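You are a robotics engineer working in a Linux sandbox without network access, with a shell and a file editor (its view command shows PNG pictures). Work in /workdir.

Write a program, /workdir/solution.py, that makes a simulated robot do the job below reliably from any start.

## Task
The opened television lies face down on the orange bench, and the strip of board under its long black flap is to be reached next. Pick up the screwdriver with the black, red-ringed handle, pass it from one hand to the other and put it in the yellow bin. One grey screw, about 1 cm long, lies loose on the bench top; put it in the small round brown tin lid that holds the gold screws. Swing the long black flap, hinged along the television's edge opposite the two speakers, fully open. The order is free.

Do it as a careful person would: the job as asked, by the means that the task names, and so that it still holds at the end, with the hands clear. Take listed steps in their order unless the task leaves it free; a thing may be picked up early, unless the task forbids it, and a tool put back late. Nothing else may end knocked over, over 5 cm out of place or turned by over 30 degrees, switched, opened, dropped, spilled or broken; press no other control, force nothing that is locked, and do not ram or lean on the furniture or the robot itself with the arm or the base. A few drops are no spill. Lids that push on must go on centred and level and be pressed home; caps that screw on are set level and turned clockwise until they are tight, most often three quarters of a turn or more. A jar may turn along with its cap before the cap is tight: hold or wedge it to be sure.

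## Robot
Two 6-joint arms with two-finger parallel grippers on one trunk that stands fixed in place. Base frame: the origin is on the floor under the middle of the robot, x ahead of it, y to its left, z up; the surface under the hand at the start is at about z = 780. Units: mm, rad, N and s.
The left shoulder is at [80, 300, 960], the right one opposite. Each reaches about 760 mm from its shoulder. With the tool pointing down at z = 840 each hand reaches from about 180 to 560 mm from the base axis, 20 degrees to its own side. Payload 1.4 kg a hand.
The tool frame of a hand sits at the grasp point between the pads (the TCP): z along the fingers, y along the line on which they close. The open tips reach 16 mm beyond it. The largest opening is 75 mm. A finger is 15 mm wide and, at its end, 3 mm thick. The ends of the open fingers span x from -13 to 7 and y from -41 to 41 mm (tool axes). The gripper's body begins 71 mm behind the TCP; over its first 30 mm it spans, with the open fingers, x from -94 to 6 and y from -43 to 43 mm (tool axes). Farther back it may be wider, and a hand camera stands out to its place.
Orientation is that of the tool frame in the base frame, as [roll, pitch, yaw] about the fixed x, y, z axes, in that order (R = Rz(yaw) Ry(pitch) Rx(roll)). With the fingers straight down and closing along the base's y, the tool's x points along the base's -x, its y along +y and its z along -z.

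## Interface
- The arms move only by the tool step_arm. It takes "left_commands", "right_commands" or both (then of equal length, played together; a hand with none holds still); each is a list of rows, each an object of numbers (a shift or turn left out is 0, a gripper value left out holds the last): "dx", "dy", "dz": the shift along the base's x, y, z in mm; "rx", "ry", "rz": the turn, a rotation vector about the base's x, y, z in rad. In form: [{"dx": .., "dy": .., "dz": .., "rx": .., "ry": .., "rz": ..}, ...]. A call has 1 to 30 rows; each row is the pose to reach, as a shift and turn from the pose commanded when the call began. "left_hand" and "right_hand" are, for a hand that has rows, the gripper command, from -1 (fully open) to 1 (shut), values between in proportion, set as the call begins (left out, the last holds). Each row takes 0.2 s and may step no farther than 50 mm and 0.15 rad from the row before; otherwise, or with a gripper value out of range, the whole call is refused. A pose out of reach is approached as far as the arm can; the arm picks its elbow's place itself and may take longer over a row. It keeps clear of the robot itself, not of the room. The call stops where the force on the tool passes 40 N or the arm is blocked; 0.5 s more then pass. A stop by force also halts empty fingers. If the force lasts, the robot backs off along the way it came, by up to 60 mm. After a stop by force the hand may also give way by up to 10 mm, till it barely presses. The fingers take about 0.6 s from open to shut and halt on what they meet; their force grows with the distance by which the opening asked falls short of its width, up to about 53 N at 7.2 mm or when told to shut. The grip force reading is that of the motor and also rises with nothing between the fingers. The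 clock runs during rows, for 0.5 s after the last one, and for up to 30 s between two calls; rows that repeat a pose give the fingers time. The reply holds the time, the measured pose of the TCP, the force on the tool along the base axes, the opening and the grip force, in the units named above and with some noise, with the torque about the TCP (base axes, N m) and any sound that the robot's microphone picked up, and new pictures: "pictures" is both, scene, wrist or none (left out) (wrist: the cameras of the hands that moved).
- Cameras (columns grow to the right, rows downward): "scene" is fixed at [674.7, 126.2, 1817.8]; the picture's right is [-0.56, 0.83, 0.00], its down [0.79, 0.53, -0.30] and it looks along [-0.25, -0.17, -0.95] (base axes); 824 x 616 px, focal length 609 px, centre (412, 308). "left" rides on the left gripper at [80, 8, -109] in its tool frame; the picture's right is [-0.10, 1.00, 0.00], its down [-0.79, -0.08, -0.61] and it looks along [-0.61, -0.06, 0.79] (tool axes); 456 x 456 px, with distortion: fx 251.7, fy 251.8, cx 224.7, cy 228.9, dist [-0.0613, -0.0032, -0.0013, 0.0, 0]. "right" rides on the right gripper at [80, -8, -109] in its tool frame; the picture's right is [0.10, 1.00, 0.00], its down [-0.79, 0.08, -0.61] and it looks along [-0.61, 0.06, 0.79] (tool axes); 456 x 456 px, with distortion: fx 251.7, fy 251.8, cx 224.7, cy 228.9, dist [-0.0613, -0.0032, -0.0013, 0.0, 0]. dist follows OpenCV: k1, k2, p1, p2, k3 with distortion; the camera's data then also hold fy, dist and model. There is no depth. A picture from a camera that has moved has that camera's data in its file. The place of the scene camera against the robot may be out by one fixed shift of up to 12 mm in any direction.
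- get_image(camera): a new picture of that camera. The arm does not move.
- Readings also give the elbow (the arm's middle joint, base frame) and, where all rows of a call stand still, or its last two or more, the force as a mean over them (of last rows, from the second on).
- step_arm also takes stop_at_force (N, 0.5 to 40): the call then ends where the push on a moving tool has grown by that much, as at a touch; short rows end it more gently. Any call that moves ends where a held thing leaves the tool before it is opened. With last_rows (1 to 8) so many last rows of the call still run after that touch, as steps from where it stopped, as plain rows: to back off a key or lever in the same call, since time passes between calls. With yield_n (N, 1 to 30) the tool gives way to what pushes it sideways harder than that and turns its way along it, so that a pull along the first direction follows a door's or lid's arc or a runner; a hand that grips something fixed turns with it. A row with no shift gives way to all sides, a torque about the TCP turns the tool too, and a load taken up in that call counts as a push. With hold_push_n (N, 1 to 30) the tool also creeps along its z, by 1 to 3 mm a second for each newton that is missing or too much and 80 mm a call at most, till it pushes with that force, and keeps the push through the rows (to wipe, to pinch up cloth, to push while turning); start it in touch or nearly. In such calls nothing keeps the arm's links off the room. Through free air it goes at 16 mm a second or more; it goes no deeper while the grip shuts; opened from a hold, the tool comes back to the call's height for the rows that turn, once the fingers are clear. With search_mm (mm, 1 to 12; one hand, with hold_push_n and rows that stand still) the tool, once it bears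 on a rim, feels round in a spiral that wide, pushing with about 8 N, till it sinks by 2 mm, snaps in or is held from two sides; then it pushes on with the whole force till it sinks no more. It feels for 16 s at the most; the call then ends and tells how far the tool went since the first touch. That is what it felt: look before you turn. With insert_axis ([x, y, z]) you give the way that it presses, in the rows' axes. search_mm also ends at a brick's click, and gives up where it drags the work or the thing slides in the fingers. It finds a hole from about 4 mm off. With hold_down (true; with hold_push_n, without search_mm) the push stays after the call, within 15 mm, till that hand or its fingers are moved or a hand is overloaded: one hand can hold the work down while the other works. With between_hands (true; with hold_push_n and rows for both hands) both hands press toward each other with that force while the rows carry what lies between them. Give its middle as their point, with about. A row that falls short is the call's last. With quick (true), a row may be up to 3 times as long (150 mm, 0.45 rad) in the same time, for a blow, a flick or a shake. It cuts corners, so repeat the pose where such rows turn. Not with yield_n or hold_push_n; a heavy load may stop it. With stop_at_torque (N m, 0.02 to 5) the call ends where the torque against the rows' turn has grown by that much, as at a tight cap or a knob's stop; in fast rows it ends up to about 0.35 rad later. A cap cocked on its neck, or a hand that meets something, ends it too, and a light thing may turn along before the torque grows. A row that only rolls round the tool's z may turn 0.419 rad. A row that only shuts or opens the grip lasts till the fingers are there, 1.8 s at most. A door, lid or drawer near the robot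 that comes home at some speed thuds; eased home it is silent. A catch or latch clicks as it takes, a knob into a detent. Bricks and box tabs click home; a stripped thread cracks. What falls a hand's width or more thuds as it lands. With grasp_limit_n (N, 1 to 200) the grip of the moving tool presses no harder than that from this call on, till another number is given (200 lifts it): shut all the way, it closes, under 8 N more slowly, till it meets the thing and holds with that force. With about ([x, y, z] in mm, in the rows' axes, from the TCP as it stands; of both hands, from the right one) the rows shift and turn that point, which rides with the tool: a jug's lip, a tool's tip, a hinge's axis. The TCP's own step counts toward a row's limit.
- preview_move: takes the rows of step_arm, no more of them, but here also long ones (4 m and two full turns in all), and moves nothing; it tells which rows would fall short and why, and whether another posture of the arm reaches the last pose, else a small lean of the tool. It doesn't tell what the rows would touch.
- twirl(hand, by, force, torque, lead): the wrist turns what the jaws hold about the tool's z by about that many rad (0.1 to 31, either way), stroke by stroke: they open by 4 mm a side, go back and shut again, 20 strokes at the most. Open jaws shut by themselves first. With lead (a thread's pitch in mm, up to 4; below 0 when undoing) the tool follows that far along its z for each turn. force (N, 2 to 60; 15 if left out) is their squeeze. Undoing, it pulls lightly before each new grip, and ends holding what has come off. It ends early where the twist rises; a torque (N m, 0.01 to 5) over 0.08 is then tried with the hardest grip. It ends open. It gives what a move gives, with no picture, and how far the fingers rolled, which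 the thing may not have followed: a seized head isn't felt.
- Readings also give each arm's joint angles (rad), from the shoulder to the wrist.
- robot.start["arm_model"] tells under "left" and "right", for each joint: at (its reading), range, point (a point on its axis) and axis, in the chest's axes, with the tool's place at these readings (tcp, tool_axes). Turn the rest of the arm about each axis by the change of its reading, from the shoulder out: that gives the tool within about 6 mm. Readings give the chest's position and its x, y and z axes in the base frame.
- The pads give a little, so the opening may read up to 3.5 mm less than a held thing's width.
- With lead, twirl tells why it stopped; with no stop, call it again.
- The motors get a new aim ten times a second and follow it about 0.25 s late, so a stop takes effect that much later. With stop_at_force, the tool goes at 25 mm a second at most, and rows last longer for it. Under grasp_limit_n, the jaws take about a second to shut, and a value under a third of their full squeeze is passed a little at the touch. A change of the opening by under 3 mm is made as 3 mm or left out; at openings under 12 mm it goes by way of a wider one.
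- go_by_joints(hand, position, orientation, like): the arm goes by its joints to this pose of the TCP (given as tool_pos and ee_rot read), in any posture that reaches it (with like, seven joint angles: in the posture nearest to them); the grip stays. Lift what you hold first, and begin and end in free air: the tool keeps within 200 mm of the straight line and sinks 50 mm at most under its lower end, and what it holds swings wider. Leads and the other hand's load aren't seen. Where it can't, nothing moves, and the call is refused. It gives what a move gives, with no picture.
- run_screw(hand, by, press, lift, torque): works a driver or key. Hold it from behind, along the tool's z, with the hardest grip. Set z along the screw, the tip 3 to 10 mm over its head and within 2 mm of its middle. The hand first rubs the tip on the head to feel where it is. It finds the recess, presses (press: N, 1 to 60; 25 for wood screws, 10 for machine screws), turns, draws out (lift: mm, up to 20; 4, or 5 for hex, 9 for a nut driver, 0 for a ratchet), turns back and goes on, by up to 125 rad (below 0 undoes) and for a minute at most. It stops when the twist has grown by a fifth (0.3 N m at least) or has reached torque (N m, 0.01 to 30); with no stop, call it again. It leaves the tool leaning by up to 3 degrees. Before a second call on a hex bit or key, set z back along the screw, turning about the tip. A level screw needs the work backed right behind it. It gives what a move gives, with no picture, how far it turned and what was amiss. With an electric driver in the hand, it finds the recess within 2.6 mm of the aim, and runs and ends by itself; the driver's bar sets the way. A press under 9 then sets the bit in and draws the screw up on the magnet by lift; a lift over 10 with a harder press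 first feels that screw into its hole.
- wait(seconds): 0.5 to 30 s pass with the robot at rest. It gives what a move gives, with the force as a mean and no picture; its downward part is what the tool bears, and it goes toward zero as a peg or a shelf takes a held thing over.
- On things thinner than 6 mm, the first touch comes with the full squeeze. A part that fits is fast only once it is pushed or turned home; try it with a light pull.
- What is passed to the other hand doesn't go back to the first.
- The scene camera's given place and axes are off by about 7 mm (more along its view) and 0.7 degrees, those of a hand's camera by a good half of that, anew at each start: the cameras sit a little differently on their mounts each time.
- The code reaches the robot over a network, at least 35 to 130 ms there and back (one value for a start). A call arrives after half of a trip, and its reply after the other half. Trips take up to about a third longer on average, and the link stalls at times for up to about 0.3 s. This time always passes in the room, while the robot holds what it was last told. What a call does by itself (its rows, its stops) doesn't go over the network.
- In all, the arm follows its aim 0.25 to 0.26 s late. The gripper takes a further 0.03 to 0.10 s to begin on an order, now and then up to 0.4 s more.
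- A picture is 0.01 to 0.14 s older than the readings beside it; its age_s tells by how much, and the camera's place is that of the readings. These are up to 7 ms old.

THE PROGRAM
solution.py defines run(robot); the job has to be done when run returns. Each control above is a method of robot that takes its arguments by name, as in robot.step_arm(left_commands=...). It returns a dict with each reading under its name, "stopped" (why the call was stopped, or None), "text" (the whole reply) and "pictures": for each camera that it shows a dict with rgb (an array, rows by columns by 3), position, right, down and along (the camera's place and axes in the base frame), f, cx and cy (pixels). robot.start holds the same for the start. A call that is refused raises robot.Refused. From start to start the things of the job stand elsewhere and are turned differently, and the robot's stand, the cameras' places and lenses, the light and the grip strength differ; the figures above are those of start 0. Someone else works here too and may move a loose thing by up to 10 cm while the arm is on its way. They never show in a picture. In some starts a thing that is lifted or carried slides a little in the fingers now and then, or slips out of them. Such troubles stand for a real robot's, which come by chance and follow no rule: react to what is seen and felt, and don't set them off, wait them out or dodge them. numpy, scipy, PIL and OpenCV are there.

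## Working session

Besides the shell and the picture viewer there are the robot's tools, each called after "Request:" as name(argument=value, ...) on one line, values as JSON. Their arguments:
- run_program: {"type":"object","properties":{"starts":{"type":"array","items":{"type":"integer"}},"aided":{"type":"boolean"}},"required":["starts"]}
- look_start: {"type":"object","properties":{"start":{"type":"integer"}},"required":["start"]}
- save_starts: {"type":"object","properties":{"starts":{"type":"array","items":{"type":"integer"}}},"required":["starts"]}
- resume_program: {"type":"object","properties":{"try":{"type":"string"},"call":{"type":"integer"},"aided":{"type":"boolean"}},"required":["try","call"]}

Start 0 reads:
t: 0.0
left_tool_pos: [396.9, 297.8, 886.2]
left_ee_rot: [3.138, 0.0, 3.129]
left_contact_force: [-0.3, -0.7, -0.4]
left_moment: [0.0, -0.03, -0.02]
left_opening: 74.9
left_finger_force: 0.0
left_joint angles: [0.009, 0.464, 0.0, 1.627, 1.051, 1.574, -0.003]
left_elbow: [197.9, 298.9, 1195.9]
right_tool_pos: [399.4, -297.6, 884.8]
right_ee_rot: [3.137, 0.012, -3.131]
right_contact_force: [0.2, -0.4, 0.4]
right_moment: [-0.01, -0.01, -0.01]
right_opening: 74.9
right_finger_force: 0.1
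right_joint angles: [0.005, 0.464, 0.0, 1.63, 1.037, 1.566, -0.005]
right_elbow: [198.0, -299.0, 1195.9]
chest position: [-0.1, -0.0, 960.0]
chest axes: [[1.0, 0.0, 0.0], [0.0, 1.0, 0.0], [0.0, 0.0, 1.0]]
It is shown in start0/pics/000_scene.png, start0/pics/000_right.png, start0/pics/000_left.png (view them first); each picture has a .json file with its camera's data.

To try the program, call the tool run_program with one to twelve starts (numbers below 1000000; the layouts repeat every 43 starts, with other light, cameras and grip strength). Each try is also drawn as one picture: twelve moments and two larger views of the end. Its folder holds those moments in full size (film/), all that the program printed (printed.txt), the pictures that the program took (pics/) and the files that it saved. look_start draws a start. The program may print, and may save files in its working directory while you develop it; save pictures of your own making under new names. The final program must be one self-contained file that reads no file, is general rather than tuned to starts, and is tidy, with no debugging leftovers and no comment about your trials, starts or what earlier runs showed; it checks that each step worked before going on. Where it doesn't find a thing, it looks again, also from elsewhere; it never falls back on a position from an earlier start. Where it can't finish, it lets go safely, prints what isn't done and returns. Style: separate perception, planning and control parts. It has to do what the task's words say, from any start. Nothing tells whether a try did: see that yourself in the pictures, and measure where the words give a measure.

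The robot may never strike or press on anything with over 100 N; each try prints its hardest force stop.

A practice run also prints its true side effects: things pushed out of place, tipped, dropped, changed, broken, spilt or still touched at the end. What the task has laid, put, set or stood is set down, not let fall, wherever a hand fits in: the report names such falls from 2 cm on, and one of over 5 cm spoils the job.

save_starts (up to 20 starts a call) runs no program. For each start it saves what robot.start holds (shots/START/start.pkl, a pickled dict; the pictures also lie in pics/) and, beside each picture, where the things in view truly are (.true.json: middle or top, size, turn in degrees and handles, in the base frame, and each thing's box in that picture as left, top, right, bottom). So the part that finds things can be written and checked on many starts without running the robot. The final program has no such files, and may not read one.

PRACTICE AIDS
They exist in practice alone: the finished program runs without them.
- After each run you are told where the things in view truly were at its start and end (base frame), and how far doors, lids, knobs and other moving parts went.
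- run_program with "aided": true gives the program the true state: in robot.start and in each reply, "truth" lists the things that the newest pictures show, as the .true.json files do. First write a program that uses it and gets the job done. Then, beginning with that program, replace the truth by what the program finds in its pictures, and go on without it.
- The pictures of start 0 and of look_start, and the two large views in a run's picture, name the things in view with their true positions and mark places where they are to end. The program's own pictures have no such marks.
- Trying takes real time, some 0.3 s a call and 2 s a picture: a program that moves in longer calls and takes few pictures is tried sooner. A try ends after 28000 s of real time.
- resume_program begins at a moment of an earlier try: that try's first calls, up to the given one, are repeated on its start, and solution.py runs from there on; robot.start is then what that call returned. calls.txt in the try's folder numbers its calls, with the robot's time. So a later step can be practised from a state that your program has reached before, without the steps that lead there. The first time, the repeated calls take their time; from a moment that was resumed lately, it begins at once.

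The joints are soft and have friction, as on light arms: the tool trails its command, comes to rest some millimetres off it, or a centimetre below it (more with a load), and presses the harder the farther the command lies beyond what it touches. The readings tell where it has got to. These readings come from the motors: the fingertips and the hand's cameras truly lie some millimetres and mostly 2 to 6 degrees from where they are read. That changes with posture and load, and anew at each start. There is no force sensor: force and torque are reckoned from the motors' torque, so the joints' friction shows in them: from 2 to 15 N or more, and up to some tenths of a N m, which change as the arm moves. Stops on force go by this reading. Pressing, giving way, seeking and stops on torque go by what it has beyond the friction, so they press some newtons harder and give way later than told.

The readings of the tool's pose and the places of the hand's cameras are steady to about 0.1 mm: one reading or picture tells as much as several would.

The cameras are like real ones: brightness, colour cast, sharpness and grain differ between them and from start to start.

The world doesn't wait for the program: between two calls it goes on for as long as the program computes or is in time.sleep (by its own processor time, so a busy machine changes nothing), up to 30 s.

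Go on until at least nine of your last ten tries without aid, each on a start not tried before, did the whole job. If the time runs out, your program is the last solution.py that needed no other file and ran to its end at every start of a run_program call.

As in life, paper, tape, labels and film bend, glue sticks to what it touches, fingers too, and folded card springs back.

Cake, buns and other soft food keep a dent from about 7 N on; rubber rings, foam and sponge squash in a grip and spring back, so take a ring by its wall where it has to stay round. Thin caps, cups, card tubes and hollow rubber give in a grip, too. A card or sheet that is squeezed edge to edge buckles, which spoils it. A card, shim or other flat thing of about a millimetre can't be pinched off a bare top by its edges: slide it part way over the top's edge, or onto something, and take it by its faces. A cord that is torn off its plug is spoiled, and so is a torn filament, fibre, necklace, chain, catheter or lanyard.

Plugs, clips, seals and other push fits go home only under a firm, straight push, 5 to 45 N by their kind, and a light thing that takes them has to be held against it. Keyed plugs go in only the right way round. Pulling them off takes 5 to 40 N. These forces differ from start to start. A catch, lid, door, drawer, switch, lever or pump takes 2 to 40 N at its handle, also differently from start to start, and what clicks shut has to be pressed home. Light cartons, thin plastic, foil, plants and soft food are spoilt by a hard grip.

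```bash
cd /workdir; ls -laR . | head -50; cat start0/pics/*.json; nproc; free -g; python3 -c "import cv2, scipy, numpy, sys; print(sys.version, cv2.__version__, scipy.__version__, numpy.__version__)"; pip list 2>/dev/null
```

```text
.:
total 16
drwxr-xr-x  4 agent agent 4096 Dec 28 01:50 .
drwxr-xr-x 22 root  root  4096 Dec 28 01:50 ..
drwxr-xr-x  2 agent agent 4096 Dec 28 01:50 pics
drwxr-xr-x  3 agent agent 4096 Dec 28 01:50 start0

./pics:
total 8
drwxr-xr-x 2 agent agent 4096 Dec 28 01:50 .
drwxr-xr-x 4 agent agent 4096 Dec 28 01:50 ..

./start0:
total 12
drwxr-xr-x 3 agent agent 4096 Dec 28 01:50 .
drwxr-xr-x 4 agent agent 4096 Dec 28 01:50 ..
drwxr-xr-x 2 agent agent 4096 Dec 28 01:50 pics

./start0/pics:
total 1376
drwxr-xr-x 2 agent agent   4096 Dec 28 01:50 .
drwxr-xr-x 3 agent agent   4096 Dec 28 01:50 ..
-rw-r--r-- 1 agent agent    271 Jan  1  1970 000_left.json
-rw-r--r-- 1 agent agent 293590 Jan  1  1970 000_left.png
-rw-r--r-- 1 agent agent    273 Jan  1  1970 000_right.json
-rw-r--r-- 1 agent agent 287957 Jan  1  1970 000_right.png
-rw-r--r-- 1 agent agent    195 Jan  1  1970 000_scene.json
-rw-r--r-- 1 agent agent 800128 Jan  1  1970 000_scene.png
{"position": [316.5, 307.1, 995.6], "right": [0.1095, 0.994, 0.0039], "down": [0.7854, -0.0889, 0.6126], "along": [0.6093, -0.064, -0.7904], "f": 251.7, "cx": 224.7, "cy": 228.9, "fy": 251.8, "dist": [-0.0613, -0.0032, -0.0013, 0.0, 0], "model": "radial", "age_s": 0.032}{"position": [318.2, -306.6, 993.7], "right": [-0.1076, 0.9942, 0.0034], "down": [0.7785, 0.0821, 0.6222], "along": [0.6183, 0.0697, -0.7828], "f": 251.7, "cx": 224.7, "cy": 228.9, "fy": 251.8, "dist": [-0.0613, -0.0032, -0.0013, 0.0, 0], "model": "radial", "age_s": 0.052}{"position": [674.7, 126.2, 1817.8], "right": [-0.5593, 0.829, 0.0], "down":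 [0.7911, 0.5337, -0.2989], "along": [-0.2477, -0.1671, -0.9543], "f": 608.6, "cx": 412.0, "cy": 308.0, "age_s": 0.024}2
               total        used        free      shared  buff/cache   available
Mem:               3           0           3           0           0           3
Swap:              0           0           0
3.13.15 (main, Aug  5 2026, 12:25:43) [GCC 15.3.0] 4.12.0 1.16.1 2.3.5
```

View /workdir/start0/pics/000_scene.png

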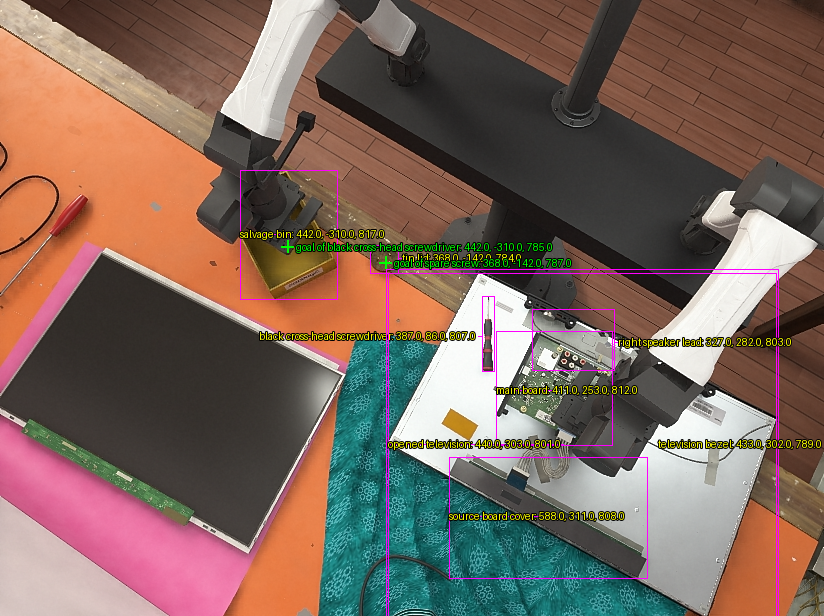

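View /workdir/start0/pics/000_right.png

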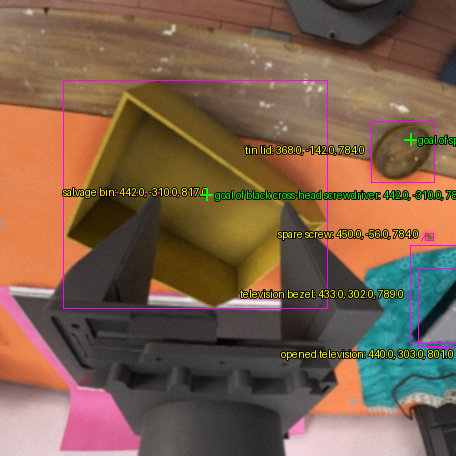

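View /workdir/start0/pics/000_left.png

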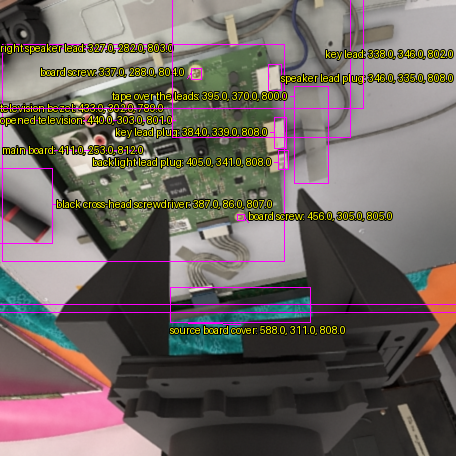

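Request:
save_starts(starts=[0,1,2,3,4,5,6,7,8,9,10,11,12,13,14,15,16,17,18,19])

```text
shots/0: start.pkl, pics/000_scene.true.json, pics/000_right.true.json, pics/000_left.true.json
shots/1: start.pkl, pics/000_scene.true.json, pics/000_right.true.json, pics/000_left.true.json
shots/2: start.pkl, pics/000_scene.true.json, pics/000_right.true.json, pics/000_left.true.json
shots/3: start.pkl, pics/000_scene.true.json, pics/000_right.true.json, pics/000_left.true.json
shots/4: start.pkl, pics/000_scene.true.json, pics/000_right.true.json, pics/000_left.true.json
shots/5: start.pkl, pics/000_scene.true.json, pics/000_right.true.json, pics/000_left.true.json
shots/6: start.pkl, pics/000_scene.true.json, pics/000_right.true.json, pics/000_left.true.json
shots/7: start.pkl, pics/000_scene.true.json, pics/000_right.true.json, pics/000_left.true.json
shots/8: start.pkl, pics/000_scene.true.json, pics/000_right.true.json, pics/000_left.true.json
shots/9: start.pkl, pics/000_scene.true.json, pics/000_right.true.json, pics/000_left.true.json
shots/10: start.pkl, pics/000_scene.true.json, pics/000_right.true.json, pics/000_left.true.json
shots/11: start.pkl, pics/000_scene.true.json, pics/000_right.true.json, pics/000_left.true.json
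shots/12: start.pkl, pics/000_scene.true.json, pics/000_right.true.json, pics/000_left.true.json
shots/13: start.pkl, pics/000_scene.true.json, pics/000_right.true.json, pics/000_left.true.json
shots/14: start.pkl, pics/000_scene.true.json, pics/000_right.true.json, pics/000_left.true.json
shots/15: start.pkl, pics/000_scene.true.json, pics/000_right.true.json, pics/000_left.true.json
shots/16: start.pkl, pics/000_scene.true.json, pics/000_right.true.json, pics/000_left.true.json
shots/17: start.pkl, pics/000_scene.true.json, pics/000_right.true.json, pics/000_left.true.json
shots/18: start.pkl, pics/000_scene.true.json, pics/000_right.true.json, pics/000_left.true.json
shots/19: start.pkl, pics/000_scene.true.json, pics/000_right.true.json, pics/000_left.true.json
```

```bash
cd /workdir; ls -R shots/0; cat shots/0/pics/000_scene.true.json; echo; cat shots/0/pics/000_right.true.json; echo; cat shots/0/pics/000_left.true.json; python3 -c "
import pickle
d=pickle.load(open('shots/0/start.pkl','rb'))
for k,v in d.items():
    if k=='pictures':
        for c,p in v.items(): print(c,{a:(b if a!='rgb' else b.shape) for a,b in p.items()})
    else: print(k,':',v)
"
```

```text
shots/0:
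pics
start.pkl

shots/0/pics:
000_left.json
000_left.png
000_left.true.json
000_right.json
000_right.png
000_right.true.json
000_scene.json
000_scene.png
000_scene.true.json
{"time_s": 0.0, "things": [{"name": "black cross-head screwdriver", "centre": [387.0, 86.0, 807.0], "size": [129.0, 19.0, 19.0], "yaw": -150.0, "tilt": 2, "foot_top_z": [795.0, 818.0], "box": [482, 296, 494, 371]}, {"name": "salvage bin", "centre": [442.0, -310.0, 817.0], "size": [124.0, 176.0, 75.0], "yaw": 153.0, "tilt": 0, "foot_top_z": [780.0, 855.0], "box": [240, 170, 337, 299]}, {"name": "spare screw", "centre": [450.0, -56.0, 784.0], "size": [6.0, 6.0, 8.0], "yaw": -144.0, "tilt": 0, "foot_top_z": [780.0, 788.0]}, {"name": "tin lid", "centre": [368.0, -142.0, 784.0], "size": [50.0, 50.0, 9.0], "yaw": -66.0, "tilt": 0, "foot_top_z": [780.0, 789.0], "box": [370, 245, 398, 273]}, {"name": "source board cover", "centre": [588.0, 311.0, 808.0], "handles": [[572.0, 338.0, 812.0]], "moves": "turns", "axis": [-0.1, 1.0, 0.0], "pivot": [604.0, 316.0, 804.0], "now": -0.0, "shut_open": [0.0, 130.0], "box": [449, 457, 647, 578]}, {"name": "key lead plug", "centre": [384.0, 339.0, 808.0], "size": [5.0, 20.0, 11.0], "yaw": 169.0, "tilt": 90, "foot_top_z": [806.0, 811.0]}, {"name": "backlight lead plug", "centre": [405.0, 341.0, 808.0], "size": [5.0, 12.0, 11.0], "yaw": 170.0, "tilt": 90, "foot_top_z": [806.0, 811.0]}, {"name": "main board", "centre": [411.0, 253.0, 812.0], "size": [25.0, 160.0, 174.0], "yaw": 170.0, "tilt": 90, "foot_top_z": [800.0, 825.0], "box": [496, 331, 612, 445]}, {"name": "board screw", "centre": [456.0, 305.0, 805.0], "size": [6.0, 6.0, 8.0], "yaw": -85.0, "tilt": 0, "foot_top_z": [800.0, 809.0]}, {"name": "speaker lead plug", "centre": [346.0, 335.0, 808.0], "size": [5.0, 13.0, 11.0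], "yaw": 170.0, "tilt": 90, "foot_top_z": [806.0, 811.0]}, {"name": "board screw", "centre": [337.0, 288.0, 804.0], "size": [6.0, 6.0, 8.0], "yaw": -85.0, "tilt": 0, "foot_top_z": [800.0, 808.0]}, {"name": "opened television", "centre": [440.0, 303.0, 801.0], "size": [545.0, 336.0, 34.0], "yaw": -85.0, "tilt": 0, "foot_top_z": [783.0, 819.0], "box": [388, 273, 776, 616]}, {"name": "television bezel", "centre": [433.0, 302.0, 789.0], "size": [550.0, 356.0, 16.0], "yaw": -85.0, "tilt": 0, "foot_top_z": [780.0, 798.0], "box": [386, 269, 778, 616]}, {"name": "right speaker lead", "centre": [327.0, 282.0, 803.0], "corners": [[324.0, 137.0, 804.0], [345.0, 383.0, 805.0], [311.0, 387.0, 802.0], [308.0, 134.0, 809.0]], "top_z": 809.0, "box": [532, 309, 614, 370]}, {"name": "tape over the leads", "centre": [395.0, 370.0, 800.0], "corners": [[434.0, 370.0, 799.0], [431.0, 386.0, 799.0], [356.0, 370.0, 799.0], [360.0, 354.0, 799.0]], "top_z": 805.0, "own_corners": [[360.0, 354.0, 799.0], [434.0, 370.0, 799.0], [431.0, 386.0, 799.0], [356.0, 370.0, 799.0]], "lies_open": 1.0}, {"name": "key lead", "centre": [338.0, 346.0, 802.0], "corners": [[384.0, 343.0, 808.0], [375.0, 393.0, 801.0], [273.0, 286.0, 801.0], [273.0, 286.0, 801.0]], "top_z": 808.0}]}
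{"time_s": 0.0, "things": [{"name": "black cross-head screwdriver", "centre": [387.0, 86.0, 807.0], "size": [129.0, 19.0, 19.0], "yaw": -150.0, "tilt": 2, "foot_top_z": [795.0, 818.0]}, {"name": "salvage bin", "centre": [442.0, -310.0, 817.0], "size": [124.0, 176.0, 75.0], "yaw": 153.0, "tilt": 0, "foot_top_z": [780.0, 855.0], "box": [63, 80, 327, 308]}, {"name": "spare screw", "centre": [450.0, -56.0, 784.0], "size": [6.0, 6.0, 8.0], "yaw": -144.0, "tilt": 0, "foot_top_z": [780.0, 788.0], "box": [425, 233, 433, 240]}, {"name": "tin lid", "centre": [368.0, -142.0, 784.0], "size": [50.0, 50.0, 9.0], "yaw": -66.0, "tilt": 0, "foot_top_z": [780.0, 789.0], "box": [371, 121, 434, 182]}, {"name": "source board cover", "centre": [588.0, 311.0, 808.0], "handles": [[572.0, 338.0, 812.0]], "moves": "turns", "axis": [-0.1, 1.0, 0.0], "pivot": [604.0, 316.0, 804.0], "now": -0.0, "shut_open": [0.0, 130.0]}, {"name": "key lead plug", "centre": [384.0, 339.0, 808.0], "size": [5.0, 20.0, 11.0], "yaw": 169.0, "tilt": 90, "foot_top_z": [806.0, 811.0]}, {"name": "backlight lead plug", "centre": [405.0, 341.0, 808.0], "size": [5.0, 12.0, 11.0], "yaw": 170.0, "tilt": 90, "foot_top_z": [806.0, 811.0]}, {"name": "main board", "centre": [411.0, 253.0, 812.0], "size": [25.0, 160.0, 174.0], "yaw": 170.0, "tilt": 90, "foot_top_z": [800.0, 825.0]}, {"name": "board screw", "centre": [456.0, 305.0, 805.0], "size": [6.0, 6.0, 8.0], "yaw": -85.0, "tilt": 0, "foot_top_z": [800.0, 809.0]}, {"name": "speaker lead plug", "centre": [346.0, 335.0, 808.0], "size": [5.0, 13.0, 11.0], "yaw": 170.0, "tilt": 90, "foot_top_z": [806.0, 811.0]}, {"name": "board screw", "centre": [337.0, 288.0, 804.0], "size": [6.0, 6.0, 8.0], "yaw": -85.0, "tilt": 0, "foot_top_z": [800.0, 808.0]}, {"name": "opened television", "centre":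 [440.0, 303.0, 801.0], "size": [545.0, 336.0, 34.0], "yaw": -85.0, "tilt": 0, "foot_top_z": [783.0, 819.0], "box": [418, 268, 482, 346]}, {"name": "television bezel", "centre": [433.0, 302.0, 789.0], "size": [550.0, 356.0, 16.0], "yaw": -85.0, "tilt": 0, "foot_top_z": [780.0, 798.0], "box": [410, 245, 483, 343]}, {"name": "right speaker lead", "centre": [327.0, 282.0, 803.0], "corners": [[324.0, 137.0, 804.0], [345.0, 383.0, 805.0], [311.0, 387.0, 802.0], [308.0, 134.0, 809.0]], "top_z": 809.0}, {"name": "tape over the leads", "centre": [395.0, 370.0, 800.0], "corners": [[434.0, 370.0, 799.0], [431.0, 386.0, 799.0], [356.0, 370.0, 799.0], [360.0, 354.0, 799.0]], "top_z": 805.0, "own_corners": [[360.0, 354.0, 799.0], [434.0, 370.0, 799.0], [431.0, 386.0, 799.0], [356.0, 370.0, 799.0]], "lies_open": 1.0}, {"name": "key lead", "centre": [338.0, 346.0, 802.0], "corners": [[384.0, 343.0, 808.0], [375.0, 393.0, 801.0], [273.0, 286.0, 801.0], [273.0, 286.0, 801.0]], "top_z": 808.0}]}
{"time_s": 0.0, "things": [{"name": "black cross-head screwdriver", "centre": [387.0, 86.0, 807.0], "size": [129.0, 19.0, 19.0], "yaw": -150.0, "tilt": 2, "foot_top_z": [795.0, 818.0], "box": [-34, 168, 52, 243]}, {"name": "salvage bin", "centre": [442.0, -310.0, 817.0], "size": [124.0, 176.0, 75.0], "yaw": 153.0, "tilt": 0, "foot_top_z": [780.0, 855.0]}, {"name": "spare screw", "centre": [450.0, -56.0, 784.0], "size": [6.0, 6.0, 8.0], "yaw": -144.0, "tilt": 0, "foot_top_z": [780.0, 788.0]}, {"name": "tin lid", "centre": [368.0, -142.0, 784.0], "size": [50.0, 50.0, 9.0], "yaw": -66.0, "tilt": 0, "foot_top_z": [780.0, 789.0]}, {"name": "source board cover", "centre": [588.0, 311.0, 808.0], "handles": [[572.0, 338.0, 812.0]], "moves": "turns", "axis": [-0.1, 1.0, 0.0], "pivot": [604.0, 316.0, 804.0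], "now": -0.0, "shut_open": [0.0, 130.0], "box": [170, 287, 310, 322]}, {"name": "key lead plug", "centre": [384.0, 339.0, 808.0], "size": [5.0, 20.0, 11.0], "yaw": 169.0, "tilt": 90, "foot_top_z": [806.0, 811.0], "box": [274, 117, 286, 148]}, {"name": "backlight lead plug", "centre": [405.0, 341.0, 808.0], "size": [5.0, 12.0, 11.0], "yaw": 170.0, "tilt": 90, "foot_top_z": [806.0, 811.0], "box": [278, 150, 288, 169]}, {"name": "main board", "centre": [411.0, 253.0, 812.0], "size": [25.0, 160.0, 174.0], "yaw": 170.0, "tilt": 90, "foot_top_z": [800.0, 825.0], "box": [2, 44, 284, 261]}, {"name": "board screw", "centre": [456.0, 305.0, 805.0], "size": [6.0, 6.0, 8.0], "yaw": -85.0, "tilt": 0, "foot_top_z": [800.0, 809.0], "box": [237, 214, 244, 220]}, {"name": "speaker lead plug", "centre": [346.0, 335.0, 808.0], "size": [5.0, 13.0, 11.0], "yaw": 170.0, "tilt": 90, "foot_top_z": [806.0, 811.0], "box": [268, 64, 281, 90]}, {"name": "board screw", "centre": [337.0, 288.0, 804.0], "size": [6.0, 6.0, 8.0], "yaw": -85.0, "tilt": 0, "foot_top_z": [800.0, 808.0], "box": [191, 68, 201, 79]}, {"name": "opened television", "centre": [440.0, 303.0, 801.0], "size": [545.0, 336.0, 34.0], "yaw": -85.0, "tilt": 0, "foot_top_z": [783.0, 819.0], "box": [-31, -5, 480, 312]}, {"name": "television bezel", "centre": [433.0, 302.0, 789.0], "size": [550.0, 356.0, 16.0], "yaw": -85.0, "tilt": 0, "foot_top_z": [780.0, 798.0], "box": [-31, -8, 473, 304]}, {"name": "right speaker lead", "centre": [327.0, 282.0, 803.0], "corners": [[324.0, 137.0, 804.0], [345.0, 383.0, 805.0], [311.0, 387.0, 802.0], [308.0, 134.0, 809.0]], "top_z": 809.0, "box": [-29, -7, 363, 108]}, {"name": "tape over the leads", "centre": [395.0, 370.0, 800.0], "corners": [[434.0, 370.0, 799.0], [431.0, 386.0, 799.0], [356.0, 370.0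, 799.0], [360.0, 354.0, 799.0]], "top_z": 805.0, "own_corners": [[360.0, 354.0, 799.0], [434.0, 370.0, 799.0], [431.0, 386.0, 799.0], [356.0, 370.0, 799.0]], "lies_open": 1.0, "box": [294, 86, 328, 183]}, {"name": "key lead", "centre": [338.0, 346.0, 802.0], "corners": [[384.0, 343.0, 808.0], [375.0, 393.0, 801.0], [273.0, 286.0, 801.0], [273.0, 286.0, 801.0]], "top_z": 808.0, "box": [172, -30, 350, 137]}]}stopped : None
text : t: 0.0
left_tool_pos: [396.9, 297.8, 886.2]
left_ee_rot: [3.138, 0.0, 3.129]
left_contact_force: [-0.3, -0.7, -0.4]
left_moment: [0.0, -0.03, -0.02]
left_opening: 74.9
left_finger_force: 0.0
left_joint angles: [0.009, 0.464, 0.0, 1.627, 1.051, 1.574, -0.003]
left_elbow: [197.9, 298.9, 1195.9]
right_tool_pos: [399.4, -297.6, 884.8]
right_ee_rot: [3.137, 0.012, -3.131]
right_contact_force: [0.2, -0.4, 0.4]
right_moment: [-0.01, -0.01, -0.01]
right_opening: 74.9
right_finger_force: 0.1
right_joint angles: [0.005, 0.464, 0.0, 1.63, 1.037, 1.566, -0.005]
right_elbow: [198.0, -299.0, 1195.9]
chest position: [-0.1, -0.0, 960.0]
chest axes: [[1.0, 0.0, 0.0], [0.0, 1.0, 0.0], [0.0, 0.0, 1.0]]
t : 0.0
left_tool_pos : [396.9, 297.8, 886.2]
left_ee_rot : [3.138, 0.0, 3.129]
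left_contact_force : [-0.3, -0.7, -0.4]
left_moment : [0.0, -0.03, -0.02]
left_opening : 74.9
left_finger_force : 0.0
left_joint angles : [0.009, 0.464, 0.0, 1.627, 1.051, 1.574, -0.003]
left_elbow : [197.9, 298.9, 1195.9]
right_tool_pos : [399.4, -297.6, 884.8]
right_ee_rot : [3.137, 0.012, -3.131]
right_contact_force : [0.2, -0.4, 0.4]
right_moment : [-0.01, -0.01, -0.01]
right_opening : 74.9
right_finger_force : 0.1
right_joint angles : [0.005, 0.464, 0.0, 1.63, 1.037, 1.566, -0.005]
right_elbow : [198.0, -299.0, 1195.9]
chest position : [-0.1, -0.0, 960.0]
chest axes : [[1.0, 0.0, 0.0], [0.0, 1.0, 0.0], [0.0, 0.0, 1.0]]
scene {'position': array([ 674.7,  126.2, 1817.8]), 'right': array([-0.5593,  0.829 ,  0.    ]), 'down': array([ 0.7911,  0.5337, -0.2989]), 'along': array([-0.2477, -0.1671, -0.9543]), 'f': 608.6, 'cx': 412.0, 'cy': 308.0, 'age_s': 0.024, 'rgb': (616, 824, 3)}
right {'position': array([ 318.2, -306.6,  993.7]), 'right': array([-0.1076,  0.9942,  0.0034]), 'down': array([0.7785, 0.0821, 0.6222]), 'along': array([ 0.6183,  0.0697, -0.7828]), 'f': 251.7, 'cx': 224.7, 'cy': 228.9, 'fy': 251.8, 'dist': array([-0.0613, -0.0032, -0.0013,  0.    ,  0.    ]), 'model': 'radial', 'age_s': 0.052, 'rgb': (456, 456, 3)}
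left {'position': array([316.5, 307.1, 995.6]), 'right': array([0.1095, 0.994 , 0.0039]), 'down': array([ 0.7854, -0.0889,  0.6126]), 'along': array([ 0.6093, -0.064 , -0.7904]), 'f': 251.7, 'cx': 224.7, 'cy': 228.9, 'fy': 251.8, 'dist': array([-0.0613, -0.0032, -0.0013,  0.    ,  0.    ]), 'model': 'radial', 'age_s': 0.032, 'rgb': (456, 456, 3)}
arm_model : {'left': {'at': [0.00855, 0.46391, 0.0, 1.62665, 1.05034, 1.57446, -0.00367], 'range': [[-2.58309, 3.01942], [-1.53589, 2.05949], [0.0, 0.0], [0.03491, 3.05433], [-1.53589, 1.53589], [0.03491, 3.10669], [-2.05949, 2.05949]], 'point': [[60.0, 300.0, -40.9], [80.0, 299.8, 0.0], [80.0, 299.8, 0.0], [198.1, 298.8, 236.1], [440.5, 296.7, 166.5], [480.1, 296.4, 92.5], [440.6, 296.9, 57.2]], 'axis': [[0.0, 0.0, -1.0], [0.0086, 1.0, 0.0], [0.0, 0.0, 0.0], [0.0086, 1.0, 0.0], [0.0086, 1.0, 0.0], [1.0, -0.0086, 0.0007], [-0.0007, -0.0037, 1.0]], 'slides': [False, False, False, False, False, False, False], 'tcp': [396.7, 297.9, -73.8], 'tool_axes': [[-0.9999, 0.0122, -0.0007], [0.0122, 0.9999, 0.0037], [0.0007, 0.0037, -1.0]]}, 'right': {'at': [0.00559, 0.46391, 0.0, 1.62944, 1.0362, 1.56643, -0.00436], 'range': [[-2.58309, 3.01942], [-1.53589, 2.05949], [0.0, 0.0], [0.03491, 3.05433], [-1.53589, 1.53589], [0.03491, 3.10669], [-2.05949, 2.05949]], 'point': [[60.0, -300.0, -40.9], [80.0, -299.9, 0.0], [80.0, -299.9, 0.0], [198.1, -299.2, 236.1], [440.4, -297.9, 165.8], [480.8, -297.7, 92.3], [441.7, -297.7, 56.5]], 'axis': [[0.0, 0.0, 1.0], [-0.0055, 1.0, 0.0], [0.0, 0.0, 0.0], [-0.0055, 1.0, 0.0], [-0.0055, 1.0, 0.0], [-0.9999, -0.0055, -0.0121], [0.012, 0.0045, -0.9999]], 'slides': [False, False, False, False, False, False, False], 'tcp': [399.3, -297.6, -75.0], 'tool_axes': [[-0.9999, -0.0099, -0.0121], [-0.01, 0.9999, 0.0044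], [0.012, 0.0045, -0.9999]]}}
```

Request:
save_starts(starts=[20,21,22,23,24,25,26,27,28,29])

```text
shots/20: start.pkl, pics/000_scene.true.json, pics/000_right.true.json, pics/000_left.true.json
shots/21: start.pkl, pics/000_scene.true.json, pics/000_right.true.json, pics/000_left.true.json
shots/22: start.pkl, pics/000_scene.true.json, pics/000_right.true.json, pics/000_left.true.json
shots/23: start.pkl, pics/000_scene.true.json, pics/000_right.true.json, pics/000_left.true.json
shots/24: start.pkl, pics/000_scene.true.json, pics/000_right.true.json, pics/000_left.true.json
shots/25: start.pkl, pics/000_scene.true.json, pics/000_right.true.json, pics/000_left.true.json
shots/26: start.pkl, pics/000_scene.true.json, pics/000_right.true.json, pics/000_left.true.json
shots/27: start.pkl, pics/000_scene.true.json, pics/000_right.true.json, pics/000_left.true.json
shots/28: start.pkl, pics/000_scene.true.json, pics/000_right.true.json, pics/000_left.true.json
shots/29: start.pkl, pics/000_scene.true.json, pics/000_right.true.json, pics/000_left.true.json
```

```bash
cd /workdir; mkdir -p dev v; cat > dev/tab.py <<'E'
import json,glob,pickle,numpy as np
for s in sorted(int(p.split('/')[1]) for p in glob.glob('shots/*')):
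    d=pickle.load(open(f'shots/{s}/start.pkl','rb'))
    T={}
    for c in ['scene','left','right']:
        for t in json.load(open(f'shots/{s}/pics/000_{c}.true.json'))['things']:
            T.setdefault(t['name'],t)
    def f(n):
        t=T.get(n)
        if not t: return 'none'
        return '%4d %4d %3d y%4d'%(*t['centre'],t.get('yaw',0))
    c=T['source board cover']
    print(s,'SD',f('black cross-head screwdriver'),'| bin',f('salvage bin'),'| scr',f('spare screw'),'| lid',f('tin lid'),'| tv',f('opened television'),'| piv',c['pivot'],c['shut_open'],'cam',d['pictures']['scene']['position'], d['pictures']['scene']['f'])
names=set()
for p in glob.glob('shots/*/pics/*.true.json'):
    for t in json.load(open(p))['things']: names.add(t['name'])
print(names)
E
python3 dev/tab.py
python3 - <<'E'
from PIL import Image
for k in range(0,20,4):
    W=Image.new('RGB',(824*2,616*2))
    for i in range(4):
        W.paste(Image.open(f'/workdir/shots/{k+i}/pics/000_scene.png'),((i%2)*824,(i//2)*616))
    W.save(f'/workdir/v/m{k}.png')
E
```

```text
0 SD  387   86 807 y-150 | bin  442 -310 817 y 153 | scr  450  -56 784 y-144 | lid  368 -142 784 y -66 | tv  440  303 801 y -85 | piv [604.0, 316.0, 804.0] [0.0, 130.0] cam [ 674.7  126.2 1817.8] 608.6
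1 SD  487  -14 807 y-150 | bin  514 -390 817 y -22 | scr  426 -234 784 y-177 | lid  621 -243 784 y  77 | tv none | piv [704.0, 216.0, 804.0] [0.0, 130.0] cam [ 634.7  -63.6 1837.7] 747.8
2 SD  437   36 807 y-150 | bin  486 -417 817 y  24 | scr  471 -111 784 y-147 | lid  534 -254 784 y  63 | tv none | piv [654.0, 266.0, 804.0] [0.0, 130.0] cam [ 591.6 -340.1 1851.9] 556.2
3 SD  437   36 807 y-150 | bin  448 -426 817 y 112 | scr  432 -267 784 y -75 | lid  572 -217 784 y  88 | tv none | piv [654.0, 266.0, 804.0] [0.0, 130.0] cam [ 451.6   13.2 2236. ] 682.5
4 SD  437   36 807 y-150 | bin  462 -365 817 y -94 | scr  458  -90 784 y -83 | lid  475 -253 784 y -98 | tv none | piv [654.0, 266.0, 804.0] [0.0, 130.0] cam [  35.9  173.3 2118.6] 846.2
5 SD  387  -14 807 y-150 | bin  408 -446 817 y  38 | scr  399 -139 784 y -49 | lid  412 -237 784 y -71 | tv none | piv [604.0, 216.0, 804.0] [0.0, 130.0] cam [ 616.3 -188.5 1846. ] 672.5
6 SD  437   36 807 y-150 | bin  450 -320 817 y   0 | scr none | lid  561 -331 784 y -14 | tv none | piv [654.0, 266.0, 804.0] [0.0, 130.0] cam [ 441.6  225.6 1804.5] 593.9
7 SD  437   36 807 y-150 | bin  484 -406 817 y  47 | scr  425 -215 784 y  38 | lid  504 -230 784 y 176 | tv none | piv [654.0, 266.0, 804.0] [0.0, 130.0] cam [ 384.  -156.8 1885.6] 665.5
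8 SD  437  -14 807 y-150 | bin  448 -408 817 y  21 | scr  396 -166 784 y-113 | lid  433 -243 784 y  77 | tv none | piv [654.0, 216.0, 804.0] [0.0, 130.0] cam [ 603.7  -27.2 1836.1] 662.0
9 SD  487   86 807 y-150 | bin  454 -296 817 y   0 | scr none | lid  582 -147 784 y -90 | tv none | piv [704.0, 316.0, 804.0] [0.0, 130.0] cam [ 194.1  -70.9 1838.7] 846.2
10 SD  437   86 807 y-150 | bin  459 -364 817 y  -4 | scr  366  -76 784 y-145 | lid  567 -151 784 y 169 | tv none | piv [654.0, 316.0, 804.0] [0.0, 130.0] cam [ 609.2 -154.5 1872.4] 663.1
11 SD  487   86 807 y-150 | bin  474 -310 817 y 154 | scr  417  -76 784 y 178 | lid  554 -142 784 y  -5 | tv none | piv [704.0, 316.0, 804.0] [0.0, 130.0] cam [ 256.    81.6 1853.9] 667.4
12 SD  387   36 807 y-150 | bin  458 -436 817 y-162 | scr  457 -116 784 y 174 | lid  376 -191 784 y  11 | tv  440  253 801 y -85 | piv [604.0, 266.0, 804.0] [0.0, 130.0] cam [ 250.4 -165.4 1902.4] 641.7
13 SD  437   36 807 y-150 | bin  481 -331 817 y  37 | scr none | lid  465 -179 784 y-179 | tv none | piv [654.0, 266.0, 804.0] [0.0, 130.0] cam [ 350.4 -380.7 2171.2] 801.2
14 SD  437   36 807 y-150 | bin  499 -361 817 y 119 | scr  403  -87 784 y 160 | lid  566 -218 784 y 119 | tv none | piv [654.0, 266.0, 804.0] [0.0, 130.0] cam [ 318.3 -259.1 1845.5] 713.7
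15 SD  437  -14 807 y-150 | bin  454 -444 817 y-100 | scr  442 -317 784 y  -9 | lid  575 -244 784 y   0 | tv none | piv [654.0, 216.0, 804.0] [0.0, 130.0] cam [ 540.5 -382.  2177.2] 745.1
16 SD  437   86 807 y-150 | bin  518 -364 817 y-169 | scr none | lid  558 -208 784 y-172 | tv none | piv [654.0, 316.0, 804.0] [0.0, 130.0] cam [ 497.3 -314.6 1858.6] 550.4
17 SD  437   86 807 y-150 | bin  491 -349 817 y-166 | scr  370  -96 784 y  56 | lid  575 -175 784 y -76 | tv none | piv [654.0, 316.0, 804.0] [0.0, 130.0] cam [ 320.9 -372.4 1826.3] 557.7
18 SD  437  -14 807 y-150 | bin  440 -447 817 y 174 | scr  425 -122 784 y -41 | lid  494 -282 784 y  -9 | tv none | piv [654.0, 216.0, 804.0] [0.0, 130.0] cam [ 721.1 -123.  2183.3] 846.2
19 SD  437   86 807 y-150 | bin  515 -335 817 y  11 | scr  470  -34 784 y-177 | lid  570 -156 784 y  86 | tv none | piv [654.0, 316.0, 804.0] [0.0, 130.0] cam [ 355.9 -468.4 2158.8] 769.6
20 SD  437   86 807 y-150 | bin  500 -402 817 y-103 | scr none | lid  557 -198 784 y  71 | tv none | piv [654.0, 316.0, 804.0] [0.0, 130.0] cam [ 667.  -110.4 1874.8] 636.7
21 SD  487   86 807 y-150 | bin  478 -306 817 y  21 | scr  531  -48 784 y  35 | lid  613 -219 784 y  95 | tv none | piv [704.0, 316.0, 804.0] [0.0, 130.0] cam [ 472.3  177.6 1858.3] 737.7
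22 SD  437   36 807 y-150 | bin  534 -353 817 y 176 | scr  417 -146 784 y 167 | lid  459 -182 784 y  90 | tv none | piv [654.0, 266.0, 804.0] [0.0, 130.0] cam [ 290.7 -310.3 2185.7] 846.2
23 SD  487   86 807 y-150 | bin  539 -382 817 y-168 | scr  452  -14 784 y -68 | lid  585 -135 784 y  18 | tv none | piv [704.0, 316.0, 804.0] [0.0, 130.0] cam [ 518.4 -302.  1874.6] 544.0
24 SD  437   86 807 y-150 | bin  437 -390 817 y-166 | scr  370 -103 784 y -77 | lid  557 -139 784 y 117 | tv none | piv [654.0, 316.0, 804.0] [0.0, 130.0] cam [ 258.3 -359.3 1853.6] 508.7
25 SD  387   86 807 y-150 | bin  410 -233 817 y   5 | scr none | lid  524 -200 784 y 173 | tv  440  303 801 y -85 | piv [604.0, 316.0, 804.0] [0.0, 130.0] cam [ 320.5  -35.6 1838.2] 512.5
26 SD  387   36 807 y-150 | bin  374 -426 817 y  -9 | scr  435 -108 784 y-148 | lid  463 -282 784 y 120 | tv  440  253 801 y -85 | piv [604.0, 266.0, 804.0] [0.0, 130.0] cam [ 652.2  -95.7 1857.1] 666.8
27 SD  487   36 807 y-150 | bin  560 -352 817 y  24 | scr  493  -90 784 y 169 | lid  493 -181 784 y -11 | tv none | piv [704.0, 266.0, 804.0] [0.0, 130.0] cam [ 277.6 -302.3 1824.1] 685.7
28 SD  437   36 807 y-150 | bin  450 -320 817 y   0 | scr  411 -117 784 y -46 | lid  561 -282 784 y -74 | tv none | piv [654.0, 266.0, 804.0] [0.0, 130.0] cam [ 790.3 -472.5 1655.5] 652.6
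29 SD  437   36 807 y-150 | bin  490 -388 817 y  84 | scr  393 -140 784 y -30 | lid  469 -245 784 y 156 | tv none | piv [654.0, 266.0, 804.0] [0.0, 130.0] cam [ 609.5 -189.1 1845.1] 565.9
{'main board', 'left speaker', 'key lead plug', 'board screw', 'tape on the backlight lead', 'backlight lead', 'tape on the bracket', 'salvage bin', 'tin lid', 'speaker lead plug', 'backlight lead plug', 'spare screw', 'key lead', 'left speaker lead', 'tape over the leads', 'opened television', 'source board cover', 'right speaker lead', 'black cross-head screwdriver', 'key and sensor board', 'television bezel'}
```

View /workdir/v/m0.png

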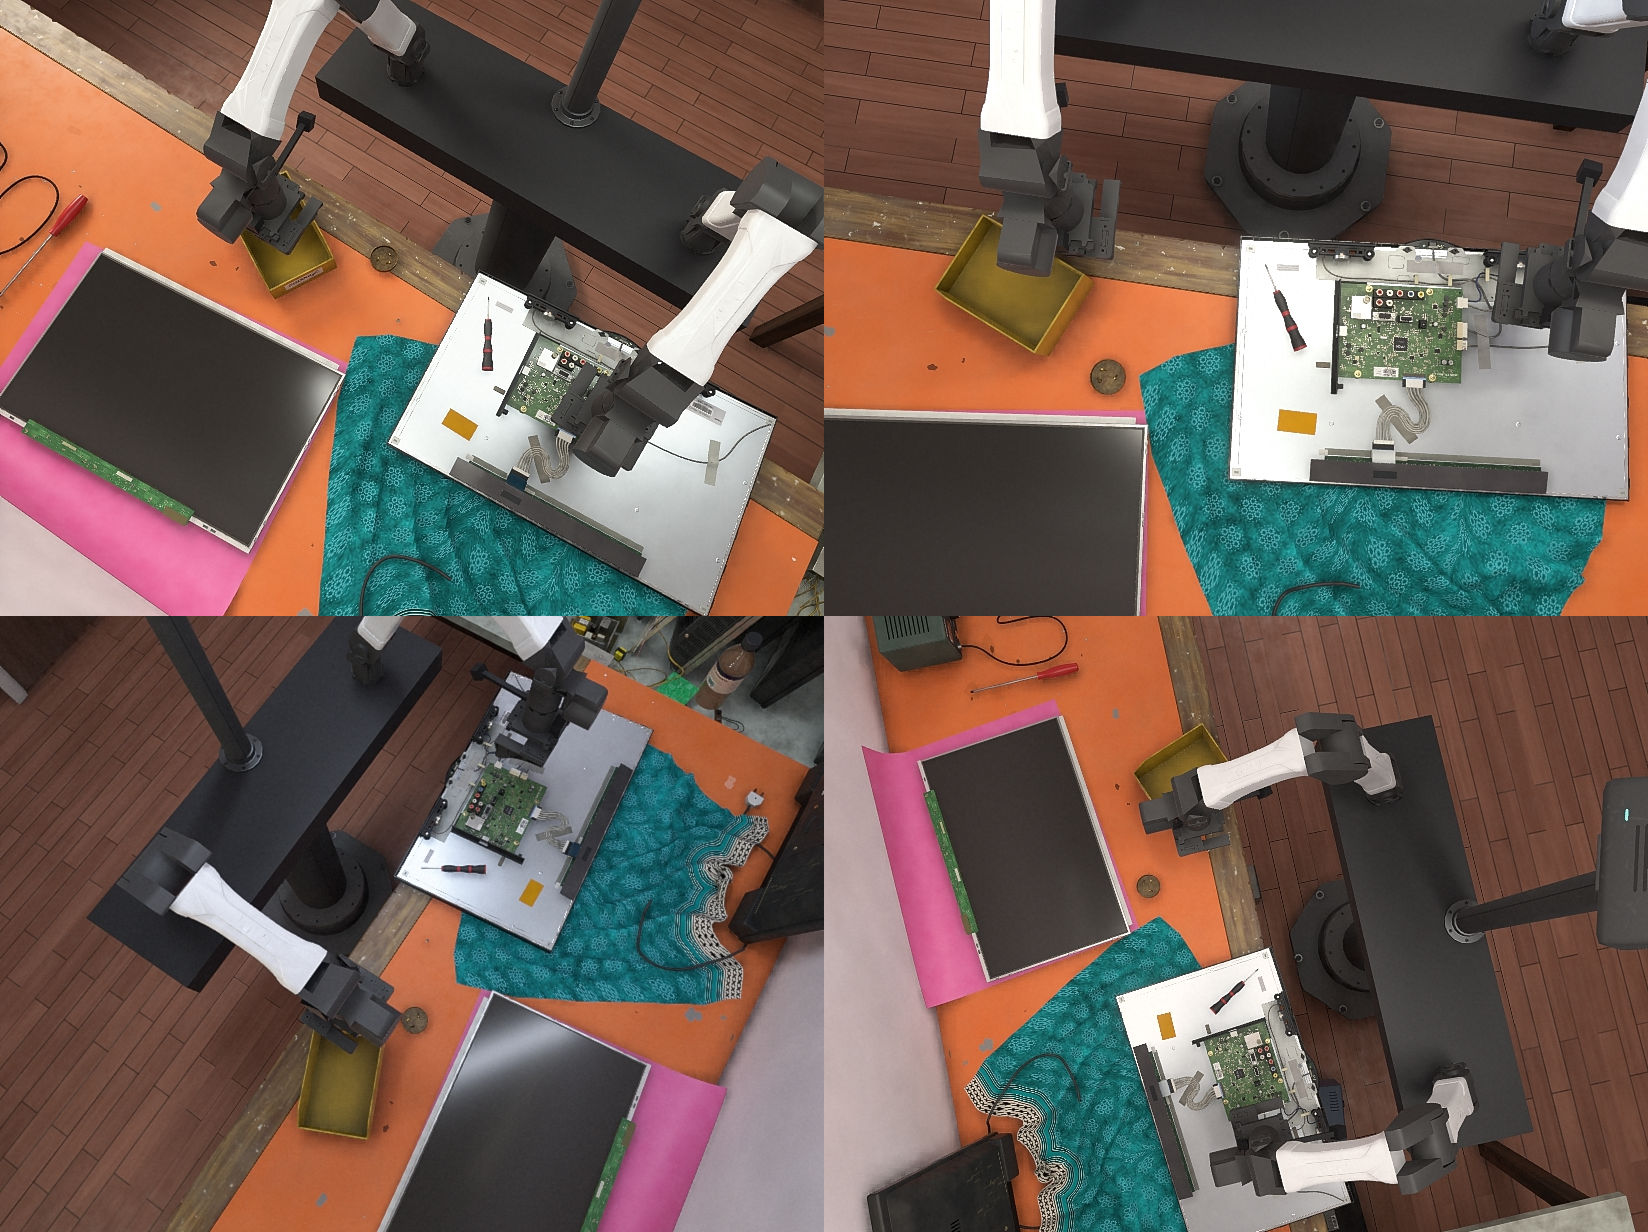

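View /workdir/v/m4.png

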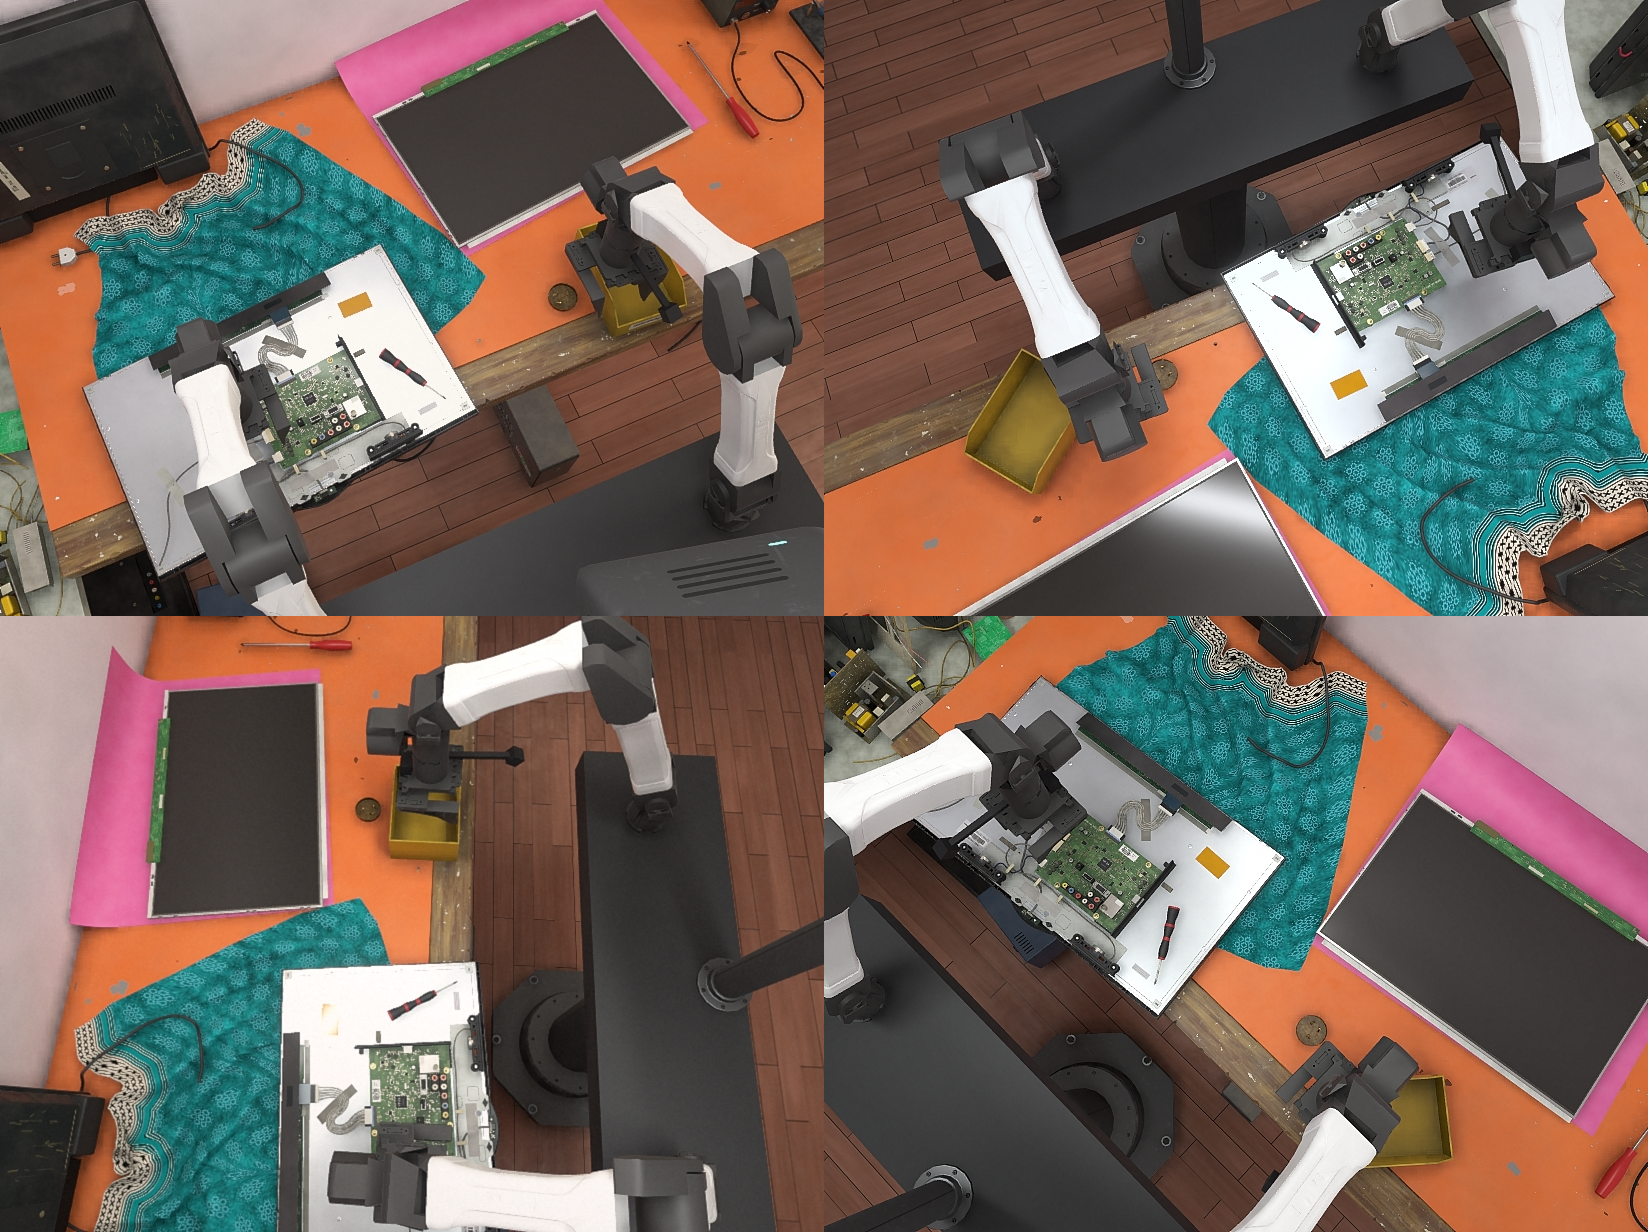

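```bash
cd /workdir; python3 - <<'E'
from PIL import Image
W=Image.new('RGB',(456*4,456*3))
for i,s in enumerate([1,2,3,5,6,9]):
    for j,c in enumerate(['left','right']):
        k=2*i+j
        W.paste(Image.open(f'/workdir/shots/{s}/pics/000_{c}.png'),((k%4)*456,(k//4)*456))
W.save(f'/workdir/v/w.png')
E
```

```text
(no output)
```

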